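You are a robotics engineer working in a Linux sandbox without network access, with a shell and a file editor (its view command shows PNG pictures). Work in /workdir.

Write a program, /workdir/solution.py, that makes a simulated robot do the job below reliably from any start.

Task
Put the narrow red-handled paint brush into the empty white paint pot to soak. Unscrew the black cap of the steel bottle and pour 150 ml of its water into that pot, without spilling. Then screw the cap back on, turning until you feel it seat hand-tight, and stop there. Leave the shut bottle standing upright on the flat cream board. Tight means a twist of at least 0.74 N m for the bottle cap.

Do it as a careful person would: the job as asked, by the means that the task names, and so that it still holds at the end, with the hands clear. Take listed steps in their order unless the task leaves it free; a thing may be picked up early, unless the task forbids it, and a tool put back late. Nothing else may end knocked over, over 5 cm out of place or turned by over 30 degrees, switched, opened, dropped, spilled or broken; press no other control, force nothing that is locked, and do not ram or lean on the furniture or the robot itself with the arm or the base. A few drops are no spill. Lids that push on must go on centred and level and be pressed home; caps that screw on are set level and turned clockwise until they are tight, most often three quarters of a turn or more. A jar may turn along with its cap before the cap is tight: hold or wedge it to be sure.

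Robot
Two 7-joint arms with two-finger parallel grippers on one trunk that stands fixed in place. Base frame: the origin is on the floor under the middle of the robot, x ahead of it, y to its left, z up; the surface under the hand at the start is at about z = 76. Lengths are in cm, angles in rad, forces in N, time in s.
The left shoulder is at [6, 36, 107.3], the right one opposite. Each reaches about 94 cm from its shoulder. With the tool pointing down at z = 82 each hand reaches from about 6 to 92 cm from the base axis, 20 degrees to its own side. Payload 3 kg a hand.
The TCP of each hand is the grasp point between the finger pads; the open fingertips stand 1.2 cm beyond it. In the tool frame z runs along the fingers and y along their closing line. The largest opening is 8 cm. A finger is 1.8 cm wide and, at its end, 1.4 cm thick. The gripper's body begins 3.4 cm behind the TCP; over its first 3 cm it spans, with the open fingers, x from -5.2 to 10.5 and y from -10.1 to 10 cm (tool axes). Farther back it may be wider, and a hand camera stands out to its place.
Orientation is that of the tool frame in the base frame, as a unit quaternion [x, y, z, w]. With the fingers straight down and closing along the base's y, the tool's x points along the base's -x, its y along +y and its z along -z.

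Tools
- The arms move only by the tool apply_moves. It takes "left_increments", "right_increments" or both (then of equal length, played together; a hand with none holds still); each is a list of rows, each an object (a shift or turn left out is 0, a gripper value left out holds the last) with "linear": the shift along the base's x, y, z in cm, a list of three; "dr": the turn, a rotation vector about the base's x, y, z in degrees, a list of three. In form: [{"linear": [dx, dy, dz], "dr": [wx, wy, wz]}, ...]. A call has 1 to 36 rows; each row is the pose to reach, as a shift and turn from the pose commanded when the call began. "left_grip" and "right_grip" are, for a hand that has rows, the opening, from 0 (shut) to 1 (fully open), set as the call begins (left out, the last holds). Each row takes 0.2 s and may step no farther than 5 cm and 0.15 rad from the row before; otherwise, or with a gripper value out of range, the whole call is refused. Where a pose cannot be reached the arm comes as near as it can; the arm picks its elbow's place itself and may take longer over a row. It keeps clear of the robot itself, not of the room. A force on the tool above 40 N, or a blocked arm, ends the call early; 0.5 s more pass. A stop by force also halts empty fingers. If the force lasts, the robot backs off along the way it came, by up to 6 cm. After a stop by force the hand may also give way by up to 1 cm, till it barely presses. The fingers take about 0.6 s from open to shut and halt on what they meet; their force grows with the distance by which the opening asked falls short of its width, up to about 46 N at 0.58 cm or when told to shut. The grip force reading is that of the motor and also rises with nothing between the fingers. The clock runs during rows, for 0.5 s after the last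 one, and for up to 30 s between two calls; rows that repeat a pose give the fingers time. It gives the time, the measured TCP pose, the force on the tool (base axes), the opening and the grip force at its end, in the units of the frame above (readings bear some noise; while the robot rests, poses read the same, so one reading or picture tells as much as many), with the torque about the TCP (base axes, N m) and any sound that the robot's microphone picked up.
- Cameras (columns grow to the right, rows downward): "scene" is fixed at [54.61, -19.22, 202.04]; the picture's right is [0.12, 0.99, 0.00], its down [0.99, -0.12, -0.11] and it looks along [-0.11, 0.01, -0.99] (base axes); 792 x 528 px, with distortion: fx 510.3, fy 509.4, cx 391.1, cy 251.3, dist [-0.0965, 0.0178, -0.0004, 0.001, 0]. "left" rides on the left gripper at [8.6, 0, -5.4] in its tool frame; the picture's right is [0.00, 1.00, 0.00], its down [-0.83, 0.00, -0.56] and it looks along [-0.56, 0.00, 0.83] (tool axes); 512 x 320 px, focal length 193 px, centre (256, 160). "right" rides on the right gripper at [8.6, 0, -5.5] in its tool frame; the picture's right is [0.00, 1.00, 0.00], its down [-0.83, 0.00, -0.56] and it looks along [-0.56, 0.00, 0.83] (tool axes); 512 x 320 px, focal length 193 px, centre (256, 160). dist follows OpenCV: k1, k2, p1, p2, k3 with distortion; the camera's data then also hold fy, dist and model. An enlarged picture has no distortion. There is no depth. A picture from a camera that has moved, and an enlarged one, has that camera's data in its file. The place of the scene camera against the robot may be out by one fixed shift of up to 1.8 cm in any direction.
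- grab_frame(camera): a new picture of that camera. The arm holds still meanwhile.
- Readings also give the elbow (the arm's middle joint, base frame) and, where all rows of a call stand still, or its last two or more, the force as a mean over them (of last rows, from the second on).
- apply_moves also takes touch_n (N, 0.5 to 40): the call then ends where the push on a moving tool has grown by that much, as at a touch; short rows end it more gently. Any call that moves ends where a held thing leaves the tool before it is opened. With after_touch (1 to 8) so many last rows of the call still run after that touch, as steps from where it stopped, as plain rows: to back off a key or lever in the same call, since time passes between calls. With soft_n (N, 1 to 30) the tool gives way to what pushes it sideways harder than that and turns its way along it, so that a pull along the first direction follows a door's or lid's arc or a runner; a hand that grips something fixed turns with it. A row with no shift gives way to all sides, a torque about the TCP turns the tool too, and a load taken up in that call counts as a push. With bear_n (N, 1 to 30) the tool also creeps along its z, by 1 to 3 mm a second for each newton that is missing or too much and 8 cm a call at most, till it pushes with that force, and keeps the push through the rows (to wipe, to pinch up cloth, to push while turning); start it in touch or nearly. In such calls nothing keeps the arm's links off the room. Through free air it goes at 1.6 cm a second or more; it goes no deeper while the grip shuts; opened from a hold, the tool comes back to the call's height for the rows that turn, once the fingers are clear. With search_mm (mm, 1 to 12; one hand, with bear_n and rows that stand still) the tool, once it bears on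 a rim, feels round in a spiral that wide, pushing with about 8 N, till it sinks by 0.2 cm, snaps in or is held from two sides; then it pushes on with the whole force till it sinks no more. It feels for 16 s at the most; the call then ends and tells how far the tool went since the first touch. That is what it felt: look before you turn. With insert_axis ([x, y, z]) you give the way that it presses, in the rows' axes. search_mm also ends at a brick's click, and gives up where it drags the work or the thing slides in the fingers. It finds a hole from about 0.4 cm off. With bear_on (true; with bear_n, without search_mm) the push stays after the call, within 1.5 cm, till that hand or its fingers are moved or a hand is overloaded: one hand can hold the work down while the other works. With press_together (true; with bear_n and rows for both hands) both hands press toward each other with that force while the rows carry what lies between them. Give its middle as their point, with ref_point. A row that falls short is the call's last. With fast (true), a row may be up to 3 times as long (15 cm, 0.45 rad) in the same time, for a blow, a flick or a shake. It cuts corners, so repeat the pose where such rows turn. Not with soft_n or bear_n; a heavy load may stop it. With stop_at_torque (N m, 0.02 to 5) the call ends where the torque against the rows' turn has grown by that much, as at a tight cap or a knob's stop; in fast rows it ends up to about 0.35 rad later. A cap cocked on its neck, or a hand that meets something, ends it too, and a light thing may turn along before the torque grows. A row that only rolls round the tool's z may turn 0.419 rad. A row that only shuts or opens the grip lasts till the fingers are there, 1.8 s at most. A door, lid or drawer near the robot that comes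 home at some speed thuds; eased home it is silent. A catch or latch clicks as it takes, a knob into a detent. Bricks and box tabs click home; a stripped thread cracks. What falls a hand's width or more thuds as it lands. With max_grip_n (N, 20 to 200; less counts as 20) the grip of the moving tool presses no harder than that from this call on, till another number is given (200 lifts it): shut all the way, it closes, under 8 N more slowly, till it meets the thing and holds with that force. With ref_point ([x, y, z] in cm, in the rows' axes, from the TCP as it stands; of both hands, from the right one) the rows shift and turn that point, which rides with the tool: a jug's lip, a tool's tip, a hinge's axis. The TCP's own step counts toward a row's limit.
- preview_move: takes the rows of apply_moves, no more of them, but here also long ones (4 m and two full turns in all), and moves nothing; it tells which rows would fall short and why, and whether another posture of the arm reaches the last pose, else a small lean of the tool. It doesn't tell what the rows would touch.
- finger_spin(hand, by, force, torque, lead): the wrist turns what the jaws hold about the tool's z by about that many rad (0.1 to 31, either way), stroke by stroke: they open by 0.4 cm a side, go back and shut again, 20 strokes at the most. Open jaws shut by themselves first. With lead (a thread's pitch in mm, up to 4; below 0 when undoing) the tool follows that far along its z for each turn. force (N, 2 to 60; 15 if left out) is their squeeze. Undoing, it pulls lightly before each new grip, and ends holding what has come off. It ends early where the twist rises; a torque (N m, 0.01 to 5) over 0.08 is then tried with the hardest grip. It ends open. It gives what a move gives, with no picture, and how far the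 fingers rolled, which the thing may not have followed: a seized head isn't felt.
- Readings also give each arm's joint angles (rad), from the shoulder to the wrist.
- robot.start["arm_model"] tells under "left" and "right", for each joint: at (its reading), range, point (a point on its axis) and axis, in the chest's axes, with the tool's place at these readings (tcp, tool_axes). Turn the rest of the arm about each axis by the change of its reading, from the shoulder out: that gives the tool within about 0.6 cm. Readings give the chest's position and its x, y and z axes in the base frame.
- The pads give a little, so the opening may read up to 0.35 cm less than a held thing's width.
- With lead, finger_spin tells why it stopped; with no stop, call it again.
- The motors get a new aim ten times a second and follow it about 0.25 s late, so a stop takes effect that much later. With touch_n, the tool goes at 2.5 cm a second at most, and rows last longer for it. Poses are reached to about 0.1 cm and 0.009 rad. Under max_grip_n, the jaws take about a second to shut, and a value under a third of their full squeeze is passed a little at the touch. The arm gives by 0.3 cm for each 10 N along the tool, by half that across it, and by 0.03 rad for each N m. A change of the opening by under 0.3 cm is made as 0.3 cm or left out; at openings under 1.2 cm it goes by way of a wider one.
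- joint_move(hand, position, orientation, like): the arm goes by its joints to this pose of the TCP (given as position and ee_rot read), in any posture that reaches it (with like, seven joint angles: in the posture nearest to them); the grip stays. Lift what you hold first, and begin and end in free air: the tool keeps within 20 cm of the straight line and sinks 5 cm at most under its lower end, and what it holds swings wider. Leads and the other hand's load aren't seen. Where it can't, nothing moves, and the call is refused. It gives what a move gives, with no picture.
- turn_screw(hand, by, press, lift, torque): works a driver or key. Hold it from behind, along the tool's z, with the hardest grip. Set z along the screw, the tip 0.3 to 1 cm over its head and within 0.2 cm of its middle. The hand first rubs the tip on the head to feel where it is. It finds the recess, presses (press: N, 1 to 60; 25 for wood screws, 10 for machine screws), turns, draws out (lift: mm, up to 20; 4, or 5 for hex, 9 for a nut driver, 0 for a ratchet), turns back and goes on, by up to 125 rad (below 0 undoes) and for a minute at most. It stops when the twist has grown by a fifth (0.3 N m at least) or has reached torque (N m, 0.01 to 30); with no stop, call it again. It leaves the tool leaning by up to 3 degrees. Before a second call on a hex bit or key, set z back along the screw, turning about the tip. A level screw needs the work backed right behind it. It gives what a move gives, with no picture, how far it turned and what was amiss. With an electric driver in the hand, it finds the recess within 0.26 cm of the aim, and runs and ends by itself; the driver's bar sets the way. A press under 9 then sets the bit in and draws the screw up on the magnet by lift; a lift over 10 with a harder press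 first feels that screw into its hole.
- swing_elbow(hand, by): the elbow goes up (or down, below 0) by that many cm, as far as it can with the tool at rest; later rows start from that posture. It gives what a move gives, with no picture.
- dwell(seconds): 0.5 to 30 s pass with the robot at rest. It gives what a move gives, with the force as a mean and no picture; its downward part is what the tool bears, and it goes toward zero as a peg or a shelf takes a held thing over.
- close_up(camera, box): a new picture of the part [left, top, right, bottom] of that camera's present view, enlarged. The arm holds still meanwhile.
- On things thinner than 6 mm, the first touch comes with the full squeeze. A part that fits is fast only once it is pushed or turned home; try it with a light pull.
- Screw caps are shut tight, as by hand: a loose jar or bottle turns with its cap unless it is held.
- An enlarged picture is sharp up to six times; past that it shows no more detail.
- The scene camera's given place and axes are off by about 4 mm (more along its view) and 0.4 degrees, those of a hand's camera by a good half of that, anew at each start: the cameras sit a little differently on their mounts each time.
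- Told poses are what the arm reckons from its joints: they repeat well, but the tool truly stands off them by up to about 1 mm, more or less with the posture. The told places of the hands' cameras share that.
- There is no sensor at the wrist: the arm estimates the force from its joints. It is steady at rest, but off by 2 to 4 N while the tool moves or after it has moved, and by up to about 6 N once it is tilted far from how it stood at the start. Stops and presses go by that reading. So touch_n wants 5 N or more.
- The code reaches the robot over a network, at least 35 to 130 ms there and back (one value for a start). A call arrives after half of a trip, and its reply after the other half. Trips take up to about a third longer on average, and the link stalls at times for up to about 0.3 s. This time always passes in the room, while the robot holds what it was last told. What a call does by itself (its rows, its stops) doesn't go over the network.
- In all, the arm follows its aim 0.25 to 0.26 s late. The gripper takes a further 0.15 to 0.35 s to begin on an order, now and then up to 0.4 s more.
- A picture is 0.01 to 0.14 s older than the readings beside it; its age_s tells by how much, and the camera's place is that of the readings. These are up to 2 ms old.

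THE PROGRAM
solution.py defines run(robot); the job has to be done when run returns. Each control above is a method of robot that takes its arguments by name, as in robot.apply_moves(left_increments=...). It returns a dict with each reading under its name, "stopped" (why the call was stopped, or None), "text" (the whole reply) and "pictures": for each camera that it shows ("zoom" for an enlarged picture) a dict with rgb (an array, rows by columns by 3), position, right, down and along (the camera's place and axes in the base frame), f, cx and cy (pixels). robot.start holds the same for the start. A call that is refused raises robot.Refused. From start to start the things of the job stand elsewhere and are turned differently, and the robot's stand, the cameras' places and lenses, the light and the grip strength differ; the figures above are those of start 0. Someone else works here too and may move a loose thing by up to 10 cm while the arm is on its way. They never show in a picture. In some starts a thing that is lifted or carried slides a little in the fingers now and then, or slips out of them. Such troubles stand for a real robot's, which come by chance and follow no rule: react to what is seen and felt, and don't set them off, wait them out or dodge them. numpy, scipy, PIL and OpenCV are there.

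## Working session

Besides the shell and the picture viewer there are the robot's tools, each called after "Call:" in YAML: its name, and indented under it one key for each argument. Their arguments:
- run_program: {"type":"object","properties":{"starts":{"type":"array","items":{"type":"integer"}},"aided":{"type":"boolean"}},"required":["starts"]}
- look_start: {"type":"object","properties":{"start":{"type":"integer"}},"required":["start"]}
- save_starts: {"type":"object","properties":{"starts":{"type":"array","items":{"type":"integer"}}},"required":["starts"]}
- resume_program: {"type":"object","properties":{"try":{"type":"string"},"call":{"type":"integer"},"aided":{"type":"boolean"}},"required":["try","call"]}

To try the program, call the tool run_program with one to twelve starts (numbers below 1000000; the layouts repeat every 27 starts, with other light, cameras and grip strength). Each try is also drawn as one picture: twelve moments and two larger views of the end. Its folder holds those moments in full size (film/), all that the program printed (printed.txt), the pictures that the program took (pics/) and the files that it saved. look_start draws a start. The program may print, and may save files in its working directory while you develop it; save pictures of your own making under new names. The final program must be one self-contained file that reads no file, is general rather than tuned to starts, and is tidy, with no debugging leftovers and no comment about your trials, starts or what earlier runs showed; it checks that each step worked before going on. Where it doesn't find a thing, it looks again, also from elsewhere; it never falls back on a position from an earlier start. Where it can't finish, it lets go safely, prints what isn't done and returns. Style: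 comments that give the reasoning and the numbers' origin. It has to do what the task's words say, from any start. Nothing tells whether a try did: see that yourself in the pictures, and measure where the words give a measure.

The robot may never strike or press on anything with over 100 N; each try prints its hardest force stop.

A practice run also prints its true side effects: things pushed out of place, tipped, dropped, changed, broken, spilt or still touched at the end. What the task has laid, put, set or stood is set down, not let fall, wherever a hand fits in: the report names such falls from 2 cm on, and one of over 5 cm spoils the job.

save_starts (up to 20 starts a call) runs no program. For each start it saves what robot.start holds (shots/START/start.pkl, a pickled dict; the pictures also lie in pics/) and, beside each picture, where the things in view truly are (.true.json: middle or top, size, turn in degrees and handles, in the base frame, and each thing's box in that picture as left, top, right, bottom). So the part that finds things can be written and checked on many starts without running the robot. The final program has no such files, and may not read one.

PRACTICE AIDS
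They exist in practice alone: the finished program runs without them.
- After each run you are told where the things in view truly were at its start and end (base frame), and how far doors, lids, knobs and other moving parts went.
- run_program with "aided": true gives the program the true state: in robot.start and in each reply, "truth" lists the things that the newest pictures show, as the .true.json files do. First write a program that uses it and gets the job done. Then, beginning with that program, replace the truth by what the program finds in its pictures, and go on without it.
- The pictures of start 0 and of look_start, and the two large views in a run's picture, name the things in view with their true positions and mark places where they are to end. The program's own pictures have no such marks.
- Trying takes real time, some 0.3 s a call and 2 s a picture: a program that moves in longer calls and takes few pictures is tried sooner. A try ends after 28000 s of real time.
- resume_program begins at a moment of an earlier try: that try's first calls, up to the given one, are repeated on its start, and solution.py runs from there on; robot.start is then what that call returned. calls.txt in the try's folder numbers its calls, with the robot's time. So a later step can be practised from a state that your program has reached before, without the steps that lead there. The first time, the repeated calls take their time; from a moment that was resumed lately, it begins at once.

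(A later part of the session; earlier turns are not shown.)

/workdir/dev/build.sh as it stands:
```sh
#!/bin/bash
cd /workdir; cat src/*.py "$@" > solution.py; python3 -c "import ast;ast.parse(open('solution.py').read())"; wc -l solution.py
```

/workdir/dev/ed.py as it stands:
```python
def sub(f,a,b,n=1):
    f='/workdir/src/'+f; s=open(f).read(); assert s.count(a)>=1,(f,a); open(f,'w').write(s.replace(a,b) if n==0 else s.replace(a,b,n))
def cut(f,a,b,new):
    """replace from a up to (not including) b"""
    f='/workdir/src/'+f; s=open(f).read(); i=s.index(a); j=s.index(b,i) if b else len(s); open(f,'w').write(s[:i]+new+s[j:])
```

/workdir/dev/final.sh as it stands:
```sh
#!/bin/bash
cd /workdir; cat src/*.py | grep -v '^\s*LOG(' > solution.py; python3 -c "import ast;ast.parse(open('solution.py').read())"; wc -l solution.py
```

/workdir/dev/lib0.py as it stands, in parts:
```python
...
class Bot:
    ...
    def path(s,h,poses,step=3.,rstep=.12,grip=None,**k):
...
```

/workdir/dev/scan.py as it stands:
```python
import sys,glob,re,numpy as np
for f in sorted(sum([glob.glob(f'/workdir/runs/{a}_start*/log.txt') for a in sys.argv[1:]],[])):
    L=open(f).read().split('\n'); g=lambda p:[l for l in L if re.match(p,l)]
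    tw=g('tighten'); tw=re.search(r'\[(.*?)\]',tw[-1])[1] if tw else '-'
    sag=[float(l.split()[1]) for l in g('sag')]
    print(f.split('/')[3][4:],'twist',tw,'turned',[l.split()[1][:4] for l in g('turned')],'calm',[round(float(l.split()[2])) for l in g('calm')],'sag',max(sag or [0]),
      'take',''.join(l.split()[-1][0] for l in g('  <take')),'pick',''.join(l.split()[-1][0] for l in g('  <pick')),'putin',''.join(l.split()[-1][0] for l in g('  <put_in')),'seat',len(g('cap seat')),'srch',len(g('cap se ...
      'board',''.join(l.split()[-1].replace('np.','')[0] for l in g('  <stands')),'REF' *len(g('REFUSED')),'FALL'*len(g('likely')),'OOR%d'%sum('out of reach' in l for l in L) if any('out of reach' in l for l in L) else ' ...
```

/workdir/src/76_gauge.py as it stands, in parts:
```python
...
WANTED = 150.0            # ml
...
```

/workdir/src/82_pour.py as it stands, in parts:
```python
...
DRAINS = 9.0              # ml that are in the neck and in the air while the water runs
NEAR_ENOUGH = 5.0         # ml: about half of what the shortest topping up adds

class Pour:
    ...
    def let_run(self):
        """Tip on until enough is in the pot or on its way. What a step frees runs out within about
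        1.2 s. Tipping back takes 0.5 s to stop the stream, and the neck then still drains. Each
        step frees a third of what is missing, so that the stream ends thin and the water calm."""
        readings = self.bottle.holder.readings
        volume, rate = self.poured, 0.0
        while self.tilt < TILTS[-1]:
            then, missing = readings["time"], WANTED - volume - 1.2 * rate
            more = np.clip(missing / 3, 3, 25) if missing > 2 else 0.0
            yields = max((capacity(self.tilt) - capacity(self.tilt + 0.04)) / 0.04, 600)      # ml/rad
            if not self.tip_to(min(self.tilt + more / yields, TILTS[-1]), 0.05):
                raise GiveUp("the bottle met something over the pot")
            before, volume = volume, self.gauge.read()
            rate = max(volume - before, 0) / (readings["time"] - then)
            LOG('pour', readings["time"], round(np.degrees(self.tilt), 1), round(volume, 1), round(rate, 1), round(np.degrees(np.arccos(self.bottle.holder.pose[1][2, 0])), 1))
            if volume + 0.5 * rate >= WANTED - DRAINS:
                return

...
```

Call:
run_program:
  starts: [141,142,143,144,145,146,147,148,149,150,151,152]

```text
start 141: the program ran to its end; ended at 301 s after 244 calls; force stops 0; side effects: none; picture: runs/044_start141/film.png
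truly, at the start (base frame, cm): narrow paint brush middle [58.8, 22.6, 76.7], turned -154.0 degrees; paint pot middle [73.7, 3.9, 82.0], turned -45.0 degrees; steel bottle middle [64.8, -13.6, 87.9], turned -47.0 degrees; sample board middle [62.1, -36.8, 76.6], turned 168.0 degrees; bottle cap middle [65.2, -14.1, 100.5], turned -47.0 degrees
truly, at the end (base frame, cm): narrow paint brush middle [75.6, 4.9, 84.6], turned -154.0 degrees; paint pot middle [73.7, 3.9, 82.0], turned -45.0 degrees; steel bottle middle [62.0, -36.4, 89.1], turned -29.0 degrees; sample board middle [62.1, -36.8, 76.6], turned 168.0 degrees; bottle cap middle [61.4, -36.2, 101.8], turned 164.0 degrees
truly, parts that move: pole grip slides from 0 (shut) to 360 (open) mm: -0 at the start, -0 to -0 on the way, -0 at the end
Done, with 151 ml in the pot.

start 142: the program ran to its end; ended at 316 s after 242 calls; force stops 0; side effects: none; picture: runs/044_start142/film.png
truly, at the start (base frame, cm): narrow paint brush middle [28.1, 24.8, 76.7], turned -100.0 degrees; paint pot middle [42.4, 17.9, 82.0], turned -87.0 degrees; steel bottle middle [27.5, -2.6, 87.9], turned -102.0 degrees; sample board middle [41.4, -40.2, 76.6], turned -50.0 degrees; tin lid middle [59.0, 48.0, 88.8], turned -75.0 degrees; navy paint tin middle [59.0, 48.0, 82.2], turned -75.0 degrees; bottle cap middle [27.4, -3.2, 100.5], turned -102.0 degrees; lid middle [76.0, 49.0, 84.8], turned -80.0 degrees
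truly, at the end (base frame, cm): narrow paint brush middle [44.2, 18.9, 84.6], turned -152.0 degrees; paint pot middle [42.3, 17.9, 82.0], turned -87.0 degrees; steel bottle middle [41.5, -40.8, 89.1], turned -89.0 degrees; sample board middle [41.4, -40.2, 76.6], turned -50.0 degrees; bottle cap middle [41.5, -40.1, 101.8], turned 87.0 degrees
truly, parts that move: pole grip slides from 0 (shut) to 360 (open) mm: -0 at the start, -0 to -0 on the way, -0 at the end
Done, with 152 ml in the pot.

start 143: the program ran to its end; ended at 306 s after 263 calls; force stops 0; side effects: none; picture: runs/044_start143/film.png
truly, at the start (base frame, cm): narrow paint brush middle [29.9, 4.9, 76.7], turned 76.0 degrees; paint pot middle [63.4, 23.0, 82.0], turned -81.0 degrees; steel bottle middle [42.1, 17.8, 87.9], turned -124.0 degrees; sample board middle [38.5, -30.1, 76.6], turned -153.0 degrees; bottle cap middle [41.7, 17.3, 100.5], turned -124.0 degrees; tin lid middle [54.0, 58.0, 88.8], turned -75.0 degrees; navy paint tin middle [54.0, 58.0, 82.2], turned -75.0 degrees
truly, at the end (base frame, cm): narrow paint brush middle [65.2, 24.2, 84.6], turned -146.0 degrees; paint pot middle [63.4, 23.0, 82.0], turned -81.0 degrees; steel bottle middle [39.3, -30.4, 89.1], turned 131.0 degrees; sample board middle [38.5, -30.1, 76.6], turned -153.0 degrees; bottle cap middle [39.7, -30.9, 101.8], turned -48.0 degrees
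truly, parts that move: pole grip slides from 0 (shut) to 360 (open) mm: -0 at the start, -0 to -0 on the way, -0 at the end; pole locking collar turns from 0 (shut) to 90 (open) degrees: 0 at the start, 0 to 0 on the way, 0 at the end
Done, with 158 ml in the pot.

start 144: the program ran to its end; ended at 317 s after 248 calls; force stops 0; side effects: none; picture: runs/044_start144/film.png
truly, at the start (base frame, cm): narrow paint brush middle [27.9, -0.6, 76.7], turned -2.0 degrees; paint pot middle [45.5, 27.9, 82.0], turned -75.0 degrees; steel bottle middle [58.9, -11.3, 87.9], turned -11.0 degrees; sample board middle [45.2, -43.7, 76.6], turned -87.0 degrees; bottle cap middle [59.5, -11.4, 100.5], turned -11.0 degrees
truly, at the end (base frame, cm): narrow paint brush middle [46.6, 29.7, 84.6], turned -117.0 degrees; paint pot middle [45.5, 27.8, 82.0], turned -75.0 degrees; steel bottle middle [44.7, -44.6, 89.1], turned 64.0 degrees; sample board middle [45.2, -43.7, 76.6], turned -87.0 degrees; bottle cap middle [44.6, -45.3, 101.8], turned -105.0 degrees
truly, parts that move: pole grip slides from 0 (shut) to 360 (open) mm: -0 at the start, -0 to -0 on the way, -0 at the end
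Done, with 150 ml in the pot.

start 145: the program ran to its end; ended at 312 s after 251 calls; force stops 0; side effects: none; picture: runs/044_start145/film.png
truly, at the start (base frame, cm): narrow paint brush middle [37.1, 29.6, 76.7], turned -33.0 degrees; paint pot middle [67.2, 19.7, 82.0], turned -1.0 degrees; steel bottle middle [41.7, -8.0, 87.9], turned 83.0 degrees; sample board middle [50.8, -34.6, 76.6], turned -81.0 degrees; bottle cap middle [41.8, -7.4, 100.5], turned 83.0 degrees; tin lid middle [54.0, 48.0, 88.8], turned -75.0 degrees; lid middle [71.0, 49.0, 84.8], turned -80.0 degrees; navy paint tin middle [54.0, 48.0, 82.2], turned -75.0 degrees
truly, at the end (base frame, cm): narrow paint brush middle [69.1, 20.8, 84.6], turned -149.0 degrees; paint pot middle [67.2, 19.7, 82.0], turned -1.0 degrees; steel bottle middle [50.8, -34.9, 89.1], turned 82.0 degrees; sample board middle [50.8, -34.6, 76.6], turned -81.0 degrees; bottle cap middle [50.7, -35.6, 101.8], turned -93.0 degrees
truly, parts that move: pole grip slides from 0 (shut) to 360 (open) mm: -0 at the start, -0 to -0 on the way, -0 at the end; pole locking collar turns from 0 (shut) to 90 (open) degrees: 0 at the start, 0 to 0 on the way, 0 at the end
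Done, with 147 ml in the pot.

start 146: the program ran to its end; ended at 338 s after 265 calls; force stops 0; side effects: none; picture: runs/044_start146/film.png
truly, at the start (base frame, cm): narrow paint brush middle [38.7, 28.5, 76.7], turned -69.0 degrees; paint pot middle [51.0, 5.9, 82.0], turned -1.0 degrees; steel bottle middle [54.1, -10.1, 87.9], turned 69.0 degrees; sample board middle [45.3, -44.6, 76.6], turned 152.0 degrees; bottle cap middle [54.3, -9.5, 100.5], turned 69.0 degrees; tin lid middle [59.0, 48.0, 88.8], turned -75.0 degrees
truly, at the end (base frame, cm): narrow paint brush middle [52.3, 7.7, 84.6], turned -120.0 degrees; paint pot middle [51.0, 5.9, 82.0], turned -1.0 degrees; steel bottle middle [44.9, -45.2, 89.1], turned 118.0 degrees; sample board middle [45.3, -44.6, 76.6], turned 152.0 degrees; bottle cap middle [45.2, -45.8, 101.8], turned -61.0 degrees
truly, parts that move: pole grip slides from 0 (shut) to 360 (open) mm: -0 at the start, -0 to -0 on the way, -0 at the end
Done, with 146 ml in the pot.

start 147: the program ran to its end; ended at 309 s after 258 calls; force stops 0; side effects: none; picture: runs/044_start147/film.png
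truly, at the start (base frame, cm): narrow paint brush middle [36.0, 20.9, 76.7], turned 49.0 degrees; paint pot middle [53.4, 31.6, 82.0], turned -94.0 degrees; steel bottle middle [29.3, 1.0, 87.9], turned 55.0 degrees; sample board middle [51.1, -38.6, 76.6], turned -144.0 degrees; bottle cap middle [29.7, 1.5, 100.5], turned 55.0 degrees; tin lid middle [54.0, 48.0, 88.8], turned -75.0 degrees; navy paint tin middle [54.0, 48.0, 82.2], turned -75.0 degrees; lid middle [71.0, 49.0, 84.8], turned -80.0 degrees
truly, at the end (base frame, cm): narrow paint brush middle [54.5, 33.5, 84.6], turned -119.0 degrees; paint pot middle [53.4, 31.6, 82.0], turned -94.0 degrees; steel bottle middle [50.6, -40.0, 89.1], turned 45.0 degrees; sample board middle [51.1, -38.6, 76.6], turned -144.0 degrees; bottle cap middle [50.1, -40.4, 101.8], turned -135.0 degrees
truly, parts that move: pole locking collar turns from 0 (shut) to 90 (open) degrees: 0 at the start, 0 to 0 on the way, 0 at the end; pole grip slides from 0 (shut) to 360 (open) mm: -0 at the start, -0 to -0 on the way, -0 at the end
Done, with 156 ml in the pot.

start 148: the program ran to its end; ended at 364 s after 280 calls; force stops 0; side effects: none; picture: runs/044_start148/film.png
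truly, at the start (base frame, cm): narrow paint brush middle [28.2, 23.5, 76.7], turned -115.0 degrees; paint pot middle [44.6, 22.1, 82.0], turned 167.0 degrees; steel bottle middle [57.1, 6.0, 87.9], turned 162.0 degrees; sample board middle [43.1, -35.1, 76.6], turned -40.0 degrees; bottle cap middle [56.5, 6.2, 100.5], turned 162.0 degrees; tin lid middle [54.0, 53.0, 88.8], turned -75.0 degrees
truly, at the end (base frame, cm): narrow paint brush middle [45.9, 23.8, 84.6], turned -127.0 degrees; paint pot middle [44.6, 22.0, 82.0], turned 168.0 degrees; steel bottle middle [43.6, -35.3, 89.1], turned -179.0 degrees; sample board middle [43.1, -35.1, 76.6], turned -40.0 degrees; bottle cap middle [44.3, -35.2, 101.8], turned 8.0 degrees
truly, parts that move: pole grip slides from 0 (shut) to 360 (open) mm: -0 at the start, -0 to -0 on the way, -0 at the end
Done, with 150 ml in the pot.

start 149: the program ran to its end; ended at 317 s after 260 calls; force stops 0; side effects: none; picture: runs/044_start149/film.png
truly, at the start (base frame, cm): narrow paint brush middle [28.1, -3.2, 76.7], turned -113.0 degrees; paint pot middle [39.6, 27.7, 82.0], turned 105.0 degrees; steel bottle middle [56.1, -6.8, 87.9], turned 63.0 degrees; sample board middle [52.1, -37.3, 76.6], turned -168.0 degrees; bottle cap middle [56.4, -6.2, 100.5], turned 63.0 degrees; tin lid middle [54.0, 48.0, 88.8], turned -75.0 degrees
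truly, at the end (base frame, cm): narrow paint brush middle [39.8, 29.9, 84.6], turned -89.0 degrees; paint pot middle [39.6, 27.7, 82.0], turned 105.0 degrees; steel bottle middle [51.8, -37.5, 89.1], turned 53.0 degrees; sample board middle [52.1, -37.3, 76.6], turned -168.0 degrees; bottle cap middle [51.6, -38.1, 101.8], turned -112.0 degrees
truly, parts that move: pole grip slides from 0 (shut) to 360 (open) mm: -0 at the start, -0 to -0 on the way, -0 at the end; pole locking collar turns from 0 (shut) to 90 (open) degrees: 0 at the start, 0 to 0 on the way, 0 at the end
Done, with 145 ml in the pot.

start 150: the program ran to its end; ended at 330 s after 255 calls; force stops 0; side effects: none; picture: runs/044_start150/film.png
truly, at the start (base frame, cm): narrow paint brush middle [42.7, 23.6, 76.7], turned -152.0 degrees; paint pot middle [56.8, 7.0, 82.0], turned 162.0 degrees; steel bottle middle [22.8, -3.6, 87.9], turned 56.0 degrees; sample board middle [45.9, -21.2, 76.6], turned -97.0 degrees; tin lid middle [54.0, 48.0, 88.8], turned -75.0 degrees; wide paint brush middle [72.3, 24.6, 76.7], turned -86.0 degrees; lid middle [71.0, 49.0, 84.8], turned -80.0 degrees; navy paint tin middle [54.0, 48.0, 82.2], turned -75.0 degrees; carrier bag middle [82.7, -28.2, 77.1]; wall filler tub middle [71.0, 49.0, 80.5], turned -80.0 degrees; bottle cap middle [23.2, -3.1, 100.5], turned 56.0 degrees
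truly, at the end (base frame, cm): narrow paint brush middle [58.7, 7.9, 84.6], turned -154.0 degrees; paint pot middle [56.8, 7.0, 82.0], turned 162.0 degrees; steel bottle middle [46.0, -21.2, 89.1], turned 15.0 degrees; sample board middle [45.9, -21.2, 76.6], turned -97.0 degrees; bottle cap middle [45.4, -21.4, 101.8], turned -158.0 degrees
truly, parts that move: pole grip slides from 0 (shut) to 360 (open) mm: -0 at the start, -0 to -0 on the way, -0 at the end
Done, with 155 ml in the pot.

start 151: the program ran to its end; ended at 306 s after 239 calls; force stops 0; side effects: none; picture: runs/044_start151/film.png
truly, at the start (base frame, cm): narrow paint brush middle [35.5, 41.5, 76.7], turned -35.0 degrees; paint pot middle [34.4, 14.5, 82.0], turned -161.0 degrees; steel bottle middle [59.1, -6.0, 87.9], turned -166.0 degrees; sample board middle [59.6, -30.7, 76.6], turned -179.0 degrees; bottle cap middle [58.5, -6.2, 100.5], turned -166.0 degrees; tin lid middle [54.0, 53.0, 88.8], turned -75.0 degrees
truly, at the end (base frame, cm): narrow paint brush middle [35.4, 16.4, 84.6], turned -120.0 degrees; paint pot middle [34.4, 14.5, 82.0], turned -160.0 degrees; steel bottle middle [59.5, -31.1, 89.1], turned -154.0 degrees; sample board middle [59.6, -30.7, 76.6], turned -179.0 degrees; bottle cap middle [60.1, -30.9, 101.8], turned 19.0 degrees
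truly, parts that move: pole grip slides from 0 (shut) to 360 (open) mm: -0 at the start, -0 to -0 on the way, -0 at the end
Done, with 159 ml in the pot.

start 152: the program ran to its end; ended at 346 s after 257 calls; force stops 0; side effects: none; picture: runs/044_start152/film.png
truly, at the start (base frame, cm): narrow paint brush middle [31.1, 4.4, 76.7], turned -75.0 degrees; paint pot middle [57.7, 21.2, 82.0], turned -104.0 degrees; steel bottle middle [49.8, -12.7, 87.9], turned -136.0 degrees; sample board middle [43.0, -41.0, 76.6], turned 49.0 degrees; bottle cap middle [49.3, -13.2, 100.5], turned -136.0 degrees
truly, at the end (base frame, cm): narrow paint brush middle [58.8, 23.1, 84.7], turned -122.0 degrees; paint pot middle [57.7, 21.2, 82.0], turned -104.0 degrees; steel bottle middle [43.3, -40.6, 89.1], turned 150.0 degrees; sample board middle [43.0, -41.0, 76.6], turned 49.0 degrees; bottle cap middle [43.8, -40.9, 101.8], turned -30.0 degrees
truly, parts that move: pole grip slides from 0 (shut) to 360 (open) mm: -0 at the start, -0 to -0 on the way, -0 at the end; pole locking collar turns from 0 (shut) to 90 (open) degrees: 0 at the start, 0 to 0 on the way, 0 at the end
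Done, with 146 ml in the pot.
```

```bash
cd /workdir && python3 dev/scan.py 044 && python3 - <<'E'
import glob,re
for d in sorted(glob.glob('runs/044_*')):
    L=[l for l in open(d+'/log.txt') if l.startswith('tighten')]
    out=[]
    for l in L:
        m=re.search(r'tighten (\d+) (\S+) \[\s*(\S+)\s+(\S+?)\s*\]',l)
        if m: out.append('%s/%s:%.2f'%(m[1],m[2],(float(m[3])+float(m[4]))/2))
    print(d[5:],' '.join(out[-8:]))
E
```

```text
start141 twist 1.08 1.08 turned ['6.20'] calm [135, 151] sag 0.5 take T pick T putin T seat 1 srch 0 lift T board T    
start142 twist 1.15 1.16 turned ['6.18'] calm [152] sag 1.0 take T pick T putin T seat 1 srch 0 lift T board T    
start143 twist 0.96 1.47 turned ['6.42'] calm [158] sag 1.0 take T pick T putin T seat 1 srch 0 lift T board T    
start144 twist 1.19 1.18 turned ['6.27'] calm [150] sag 0.5 take T pick T putin T seat 1 srch 1 lift T board T    
start145 twist 0.95 1.16 turned ['6.33'] calm [126, 147] sag 0.25 take T pick T putin T seat 1 srch 1 lift T board T    
start146 twist 1.02 1.1  turned ['6.20'] calm [117, 142, 144, 144, 146] sag 1.25 take T pick T putin T seat 1 srch 0 lift T board T REF   
start147 twist 1.12 1.02 turned ['6.15'] calm [156] sag 4.0 take T pick T putin T seat 1 srch 1 lift T board T    
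start148 twist 1.23 1.   turned ['6.33'] calm [132, 150] sag 1.0 take T pick TT putin T seat 1 srch 1 lift T board T    
start149 twist 1.13 1.11 turned ['6.25'] calm [145] sag 4.0 take T pick T putin T seat 1 srch 1 lift T board T    
start150 twist 1.06 1.09 turned ['6.25'] calm [155] sag 0.5 take T pick T putin T seat 1 srch 1 lift T board T    
start151 twist 1.01 1.35 turned ['6.25'] calm [159] sag 0.25 take T pick T putin T seat 1 srch 1 lift T board T REFREF   
start152 twist 1.29 1.06 turned ['6.27'] calm [146] sag 0.5 take TT pick T putin T seat 1 srch 0 lift T board T    
044_start141 0/0.0:-0.02 1/0.26:-0.39 1/0.17:0.75 1/0.08:1.08
044_start142 0/0.0:0.22 0/-0.09:0.18 1/0.32:-0.53 1/0.23:0.59 1/0.14:0.95 1/0.1:1.15
044_start143 0/0.0:0.04 1/0.22:-0.45 1/0.13:0.88 1/0.08:0.87 1/0.04:0.87 1/-0.01:0.64 1/-0.1:1.03 1/-0.14:1.21
044_start144 0/0.0:-0.01 1/0.28:-0.56 1/0.19:0.58 1/0.1:0.89 1/0.05:1.02 1/0.01:1.19
044_start145 0/0.01:0.04 1/0.22:-0.84 1/0.13:0.73 1/0.04:0.97 1/-0.0:0.97 1/-0.05:1.05
044_start146 0/0.01:0.10 1/0.25:-0.66 1/0.16:0.70 1/0.07:1.06
044_start147 0/0.0:0.03 1/0.31:-0.21 1/0.22:0.77 1/0.13:1.07
044_start148 0/0.01:0.03 1/0.26:-0.72 1/0.17:0.69 1/0.08:0.97 1/0.04:1.02 1/-0.01:0.95 1/-0.05:1.11
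044_start149 0/0.0:0.02 1/0.25:-0.68 1/0.16:0.53 1/0.07:0.95 1/0.03:1.12
044_start150 0/0.0:0.07 1/0.25:-0.61 1/0.16:0.78 1/0.07:1.04 1/0.03:1.08
044_start151 0/0.0:0.07 1/0.2:-0.84 1/0.11:0.43 1/0.02:1.18
044_start152 0/-0.0:-0.01 1/0.27:-0.70 1/0.18:0.62 1/0.09:0.92 1/0.05:1.04 1/0.0:1.18
```

```bash
cd /workdir && grep -n -E "^(pour|calm|level|gauge|run|tilt)" runs/044_start146/log.txt | cut -c1-140 | tail -60; grep -n "LOG(" src/82_pour.py src/7*gauge*.py 2>/dev/null; ls runs/044_start146/pics | grep zoom.png | tail -40 | tr '\n' ' '; grep -h -A0 REFUSED runs/044_*/log.txt | cut -c1-250
```

```text
152:gauge [50.56  5.72 76.09] 0.9555555555555556 0.6333333333333333 2.792526803190927 -1
160:pour 171.0 52.4 0.0 0.0 52.3
163:pour 172.0 54.8 0.0 0.0 54.6
166:pour 173.0 57.2 0.0 0.0 57.2
169:pour 174.0 59.5 0.0 0.0 59.5
172:pour 175.0 61.9 0.0 0.0 61.8
175:pour 176.0 64.3 0.0 0.0 64.3
178:pour 177.0 66.7 0.0 0.0 66.6
181:pour 178.2 69.1 0.0 0.0 69.1
184:pour 179.2 71.5 0.0 0.0 71.3
187:pour 180.2 73.9 0.0 0.0 73.8
190:pour 181.2 75.7 0.0 0.0 75.5
193:pour 182.2 77.1 0.0 0.0 76.8
196:pour 183.2 78.2 0.0 0.0 78.1
199:pour 184.2 79.2 0.0 0.0 79.1
202:pour 185.1 80.2 0.0 0.0 80.2
205:pour 186.1 81.1 0.0 0.0 81.1
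208:pour 187.1 82.0 0.0 0.0 81.7
211:pour 188.1 82.8 0.0 0.0 82.5
214:pour 189.1 83.7 0.0 0.0 83.4
217:pour 190.1 84.6 0.0 0.0 84.5
220:pour 191.1 85.5 0.0 0.0 85.3
223:pour 192.1 86.4 0.0 0.0 86.3
226:pour 193.1 87.4 0.0 0.0 87.4
229:pour 194.1 88.3 0.0 0.0 88.1
232:pour 195.1 89.4 14.4 14.4 89.1
235:pour 196.1 90.5 33.9 19.5 90.2
238:pour 197.1 91.9 47.2 13.4 91.7
241:pour 198.0 93.9 125.0 86.4 93.8
245:calm 201.8 117.00005436860569
249:pour 205.4 93.8 126.4 11.7 93.8
252:pour 206.4 94.1 138.3 11.9 93.8
256:calm 210.2 142.27750279191943
260:pour 213.9 93.3 142.8 0.6 93.4
264:calm 217.7 144.20397043350206
268:pour 221.3 92.4 144.4 0.2 92.1
272:calm 225.1 144.0287852535768
276:pour 228.5 91.4 144.6 0.7 91.3
280:calm 232.4 145.78110296626758
src/82_pour.py:37:                LOG('gauge', self.gauge.foot, self.gauge.score, self.gauge.in_sight.mean(), toward, side)
src/82_pour.py:63:            LOG('pour', readings["time"], round(np.degrees(self.tilt), 1), round(volume, 1), round(rate, 1), round(np.degrees(np.arccos(self.bottle.holder.pose[1][2, 0])), 1))
src/82_pour.py:75:            LOG('calm', self.bottle.holder.readings["time"], self.poured)
src/82_pour.py:97:        LOG('final', self.gauge.read())
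src/76_gauge.py:59:        LOG('stayed', foot - self.foot, score, self.score)
141_zoom.png 143_zoom.png 145_zoom.png 147_zoom.png 149_zoom.png 151_zoom.png 153_zoom.png 155_zoom.png 157_zoom.png 160_zoom.png 162_zoom.png 164_zoom.png 166_zoom.png 168_zoom.png 170_zoom.png 172_zoom.png 174_zoom.png 176_zoom.png 179_zoom.png 181_zoom.png 183_zoom.png 185_zoom.png 187_zoom.png 189_zoom.png 192_zoom.png 196_zoom.png 198_zoom.png 201_zoom.png 204_zoom.png 208_zoom.png 211_zoom.png 214_zoom.png 217_zoom.png 221_zoom.png 225_zoom.png 245_zoom.png 247_zoom.png 248_zoom.png 260_zoom.png 262_zoom.png REFUSED joint_move left it found no way there; nothing moved
--
REFUSED joint_move left it found no way there; nothing moved
--
REFUSED joint_move left it found no way there; nothing moved
```

```bash
cd /workdir && python3 - <<'E'
import sys; sys.path.insert(0,'dev')
from ed import sub
sub('82_pour.py','''            if volume + 0.5 * rate >= WANTED - DRAINS:
''','''            if volume + 0.5 * rate >= max(WANTED - DRAINS, self.poured + GAUGE_NOISE):
''')
sub('82_pour.py','''NEAR_ENOUGH = 5.0 ''','''GAUGE_NOISE = 2.0         # ml, or 0.2 mm of level: a smaller rise does not show that water runs
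NEAR_ENOUGH = 5.0 ''')
E
sed -n 1,10p src/82_pour.py; dev/build.sh dev/log.py dev/t4.py
```

```text
# ---------------------------------------------------------------------------------- the pour

DRAINS = 9.0              # ml that are in the neck and in the air while the water runs
GAUGE_NOISE = 2.0         # ml, or 0.2 mm of level: a smaller rise does not show that water runs
NEAR_ENOUGH = 5.0         # ml: about half of what the shortest topping up adds


class Pour:
    """Tips the open bottle over the pot, little by little, while the turner reads the water level."""

2576 solution.py
```

Call:
run_program:
  starts: [146,118,119,180,181,182]

```text
start 146: the program ran to its end; ended at 319 s after 253 calls; force stops 0; side effects: none; picture: runs/045_start146/film.png
truly, at the start (base frame, cm): narrow paint brush middle [38.7, 28.5, 76.7], turned -69.0 degrees; paint pot middle [51.0, 5.9, 82.0], turned -1.0 degrees; steel bottle middle [54.1, -10.1, 87.9], turned 69.0 degrees; sample board middle [45.3, -44.6, 76.6], turned 152.0 degrees; bottle cap middle [54.3, -9.5, 100.5], turned 69.0 degrees; tin lid middle [59.0, 48.0, 88.8], turned -75.0 degrees
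truly, at the end (base frame, cm): narrow paint brush middle [52.2, 7.8, 84.6], turned -121.0 degrees; paint pot middle [51.0, 5.9, 82.0], turned -1.0 degrees; steel bottle middle [44.8, -45.6, 89.1], turned 119.0 degrees; sample board middle [45.3, -44.6, 76.6], turned 152.0 degrees; bottle cap middle [45.1, -46.2, 101.8], turned -66.0 degrees
truly, parts that move: pole grip slides from 0 (shut) to 360 (open) mm: -0 at the start, -0 to -0 on the way, -0 at the end
Done, with 155 ml in the pot.

start 118: the program ran to its end; ended at 311 s after 251 calls; force stops 0; side effects: none; picture: runs/045_start118/film.png
truly, at the start (base frame, cm): narrow paint brush middle [37.1, 29.6, 76.7], turned -33.0 degrees; paint pot middle [67.2, 19.7, 82.0], turned -1.0 degrees; steel bottle middle [41.7, -8.0, 87.9], turned 83.0 degrees; sample board middle [50.8, -34.6, 76.6], turned -81.0 degrees; bottle cap middle [41.8, -7.4, 100.5], turned 83.0 degrees; tin lid middle [54.0, 48.0, 88.8], turned -75.0 degrees; carrier bag middle [82.7, -28.2, 77.1]
truly, at the end (base frame, cm): narrow paint brush middle [69.0, 20.9, 84.6], turned -146.0 degrees; paint pot middle [67.2, 19.7, 82.0], turned 0.0 degrees; steel bottle middle [50.1, -34.0, 89.1], turned 97.0 degrees; sample board middle [50.8, -34.6, 76.6], turned -81.0 degrees; bottle cap middle [49.9, -34.6, 101.8], turned -110.0 degrees
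truly, parts that move: pole grip slides from 0 (shut) to 360 (open) mm: -0 at the start, -0 to -0 on the way, -0 at the end; pole locking collar turns from 0 (shut) to 90 (open) degrees: 0 at the start, 0 to 0 on the way, 0 at the end
Done, with 151 ml in the pot.

start 119: the program ran to its end; ended at 293 s after 241 calls; force stops 0; side effects: none; picture: runs/045_start119/film.png
truly, at the start (base frame, cm): narrow paint brush middle [38.7, 28.5, 76.7], turned -69.0 degrees; paint pot middle [51.0, 5.9, 82.0], turned -1.0 degrees; steel bottle middle [54.1, -10.1, 87.9], turned 69.0 degrees; sample board middle [45.3, -44.6, 76.6], turned 152.0 degrees; bottle cap middle [54.3, -9.5, 100.5], turned 69.0 degrees; wide paint brush middle [73.7, 24.6, 76.7], turned -86.0 degrees
truly, at the end (base frame, cm): narrow paint brush middle [52.2, 7.7, 84.6], turned -120.0 degrees; paint pot middle [51.0, 5.9, 82.0], turned -1.0 degrees; steel bottle middle [45.3, -45.2, 89.1], turned 118.0 degrees; sample board middle [45.3, -44.6, 76.6], turned 152.0 degrees; bottle cap middle [45.5, -45.8, 101.8], turned -67.0 degrees
truly, parts that move: pole grip slides from 0 (shut) to 360 (open) mm: -0 at the start, -0 to -0 on the way, -0 at the end
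Done, with 151 ml in the pot.

start 180: the program ran to its end; ended at 325 s after 257 calls; force stops 0; side effects: none; picture: runs/045_start180/film.png
truly, at the start (base frame, cm): narrow paint brush middle [49.2, 27.7, 76.7], turned -104.0 degrees; paint pot middle [50.0, 5.2, 82.0], turned 172.0 degrees; steel bottle middle [64.2, -16.9, 87.9], turned -59.0 degrees; sample board middle [56.4, -46.5, 76.6], turned 127.0 degrees; bottle cap middle [64.5, -17.4, 100.5], turned -59.0 degrees
truly, at the end (base frame, cm): narrow paint brush middle [52.1, 6.0, 84.6], turned -151.0 degrees; paint pot middle [50.0, 5.2, 82.0], turned 172.0 degrees; steel bottle middle [56.3, -46.4, 89.1], turned -78.0 degrees; sample board middle [56.4, -46.5, 76.6], turned 127.0 degrees; bottle cap middle [56.1, -45.8, 101.8], turned 110.0 degrees
Done, with 149 ml in the pot.

start 181: the program ran to its end; ended at 305 s after 258 calls; force stops 0; side effects: none; picture: runs/045_start181/film.png
truly, at the start (base frame, cm): narrow paint brush middle [38.8, 11.4, 76.7], turned 164.0 degrees; paint pot middle [48.0, 35.7, 82.0], turned 73.0 degrees; steel bottle middle [65.5, 5.6, 87.9], turned -139.0 degrees; sample board middle [39.6, -8.0, 76.6], turned -105.0 degrees; bottle cap middle [65.0, 5.2, 100.5], turned -139.0 degrees; tin lid middle [59.0, 58.0, 88.8], turned -75.0 degrees
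truly, at the end (base frame, cm): narrow paint brush middle [49.5, 37.5, 84.6], turned -121.0 degrees; paint pot middle [48.0, 35.7, 82.0], turned 73.0 degrees; steel bottle middle [40.7, -8.1, 89.1], turned -151.0 degrees; sample board middle [39.6, -8.0, 76.6], turned -105.0 degrees; bottle cap middle [41.2, -7.7, 101.8], turned 36.0 degrees
truly, parts that move: pole grip slides from 0 (shut) to 360 (open) mm: -0 at the start, -0 to -0 on the way, -0 at the end
Done, with 150 ml in the pot.

start 182: the program ran to its end; ended at 294 s after 236 calls; force stops 0; side effects: none; picture: runs/045_start182/film.png
truly, at the start (base frame, cm): narrow paint brush middle [38.7, 17.5, 76.7], turned -134.0 degrees; paint pot middle [63.3, 9.4, 82.0], turned -80.0 degrees; steel bottle middle [35.8, 0.8, 87.9], turned -121.0 degrees; sample board middle [43.1, -39.9, 76.6], turned -178.0 degrees; bottle cap middle [35.5, 0.3, 100.5], turned -121.0 degrees; tin lid middle [59.0, 48.0, 88.8], turned -75.0 degrees
truly, at the end (base frame, cm): narrow paint brush middle [65.1, 10.5, 84.6], turned -146.0 degrees; paint pot middle [63.3, 9.4, 82.0], turned -80.0 degrees; steel bottle middle [42.6, -40.8, 89.1], turned -118.0 degrees; sample board middle [43.1, -39.9, 76.6], turned -178.0 degrees; bottle cap middle [42.8, -40.2, 101.8], turned 66.0 degrees
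truly, parts that move: pole grip slides from 0 (shut) to 360 (open) mm: -0 at the start, -0 to -0 on the way, -0 at the end
Done, with 158 ml in the pot.
```

```bash
cd /workdir && python3 dev/scan.py 045; for s in 146 118 119; do grep -E "^(pour|calm)" runs/045_start$s/log.txt | tail -12 | cut -c1-50 | tr '\n' '|'; echo; done; dev/final.sh && python3 dev/lint.py; grep -c LOG solution.py
```

```text
start118 twist 1.22 1.28 turned ['6.25'] calm [151] sag 0.75 take T pick T putin T seat 1 srch 1 lift T board T    
start119 twist 1.15 1.1  turned ['6.30'] calm [151] sag 0.75 take T pick T putin T seat 1 srch 0 lift T board T REF   
start146 twist 1.25 1.09 turned ['6.32'] calm [155] sag 4.25 take T pick T putin T seat 1 srch 0 lift T board T REF   
start180 twist 1.11 1.08 turned ['6.21'] calm [143, 149] sag 0.25 take TT pick T putin T seat 1 srch 0 lift T board FT    
start181 twist 1.04 1.15 turned ['6.45'] calm [139, 150] sag 0.25 take T pick T putin T seat 1 srch 1 lift T board T   OOR1 
start182 twist 0.94 1.18 turned ['6.17'] calm [158] sag 0.75 take T pick T putin T seat 1 srch 0 lift T board T    
pour 196.6 85.5 0.0 0.0 85.7|pour 197.6 86.4 0.0 0.0 86.4|pour 198.6 87.4 0.0 0.0 87.4|pour 199.6 88.3 0.0 0.0 88.5|pour 200.6 89.4 14.7 14.7 89.6|pour 201.6 90.5 44.5 29.8 90.5|pour 202.6 91.8 70.3 25.8 91.7|pour 203.5 93.1 93.5 25.7 93.2|pour 204.5 93.9 118.9 25.4 93.8|pour 205.5 93.9 111.8 0.0 93.8|pour 206.5 95.1 132.1 20.3 94.9|calm 210.3 155.0856827864902|
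pour 181.6 85.5 0.0 0.0 85.7|pour 182.4 86.4 0.0 0.0 86.2|pour 183.2 87.4 0.0 0.0 87.3|pour 184.1 88.3 11.6 12.9 88.4|pour 184.9 89.4 0.0 0.0 89.4|pour 185.8 90.5 44.3 49.2 90.3|pour 186.6 91.4 56.8 15.5 91.5|pour 187.4 93.0 63.5 8.4 92.9|pour 188.2 95.4 90.0 33.1 95.5|pour 189.1 96.0 118.8 32.0 96.2|pour 189.9 96.0 134.8 20.0 96.2|calm 193.5 151.16133587198115|
pour 179.8 85.5 0.0 0.0 85.2|pour 180.7 86.4 0.0 0.0 86.2|pour 181.6 87.4 0.0 0.0 87.1|pour 182.5 88.3 0.0 0.0 88.1|pour 183.4 89.4 0.0 0.0 89.1|pour 184.3 90.5 22.8 25.4 90.3|pour 185.2 91.9 63.0 44.6 91.5|pour 186.1 92.8 78.2 16.9 92.5|pour 187.0 94.4 93.6 17.1 94.2|pour 187.9 95.6 121.5 31.0 95.3|pour 188.8 95.6 138.3 18.6 95.3|calm 192.4 151.16133587198112|
2453 solution.py
unused top ['run']
unused attr []
0
```

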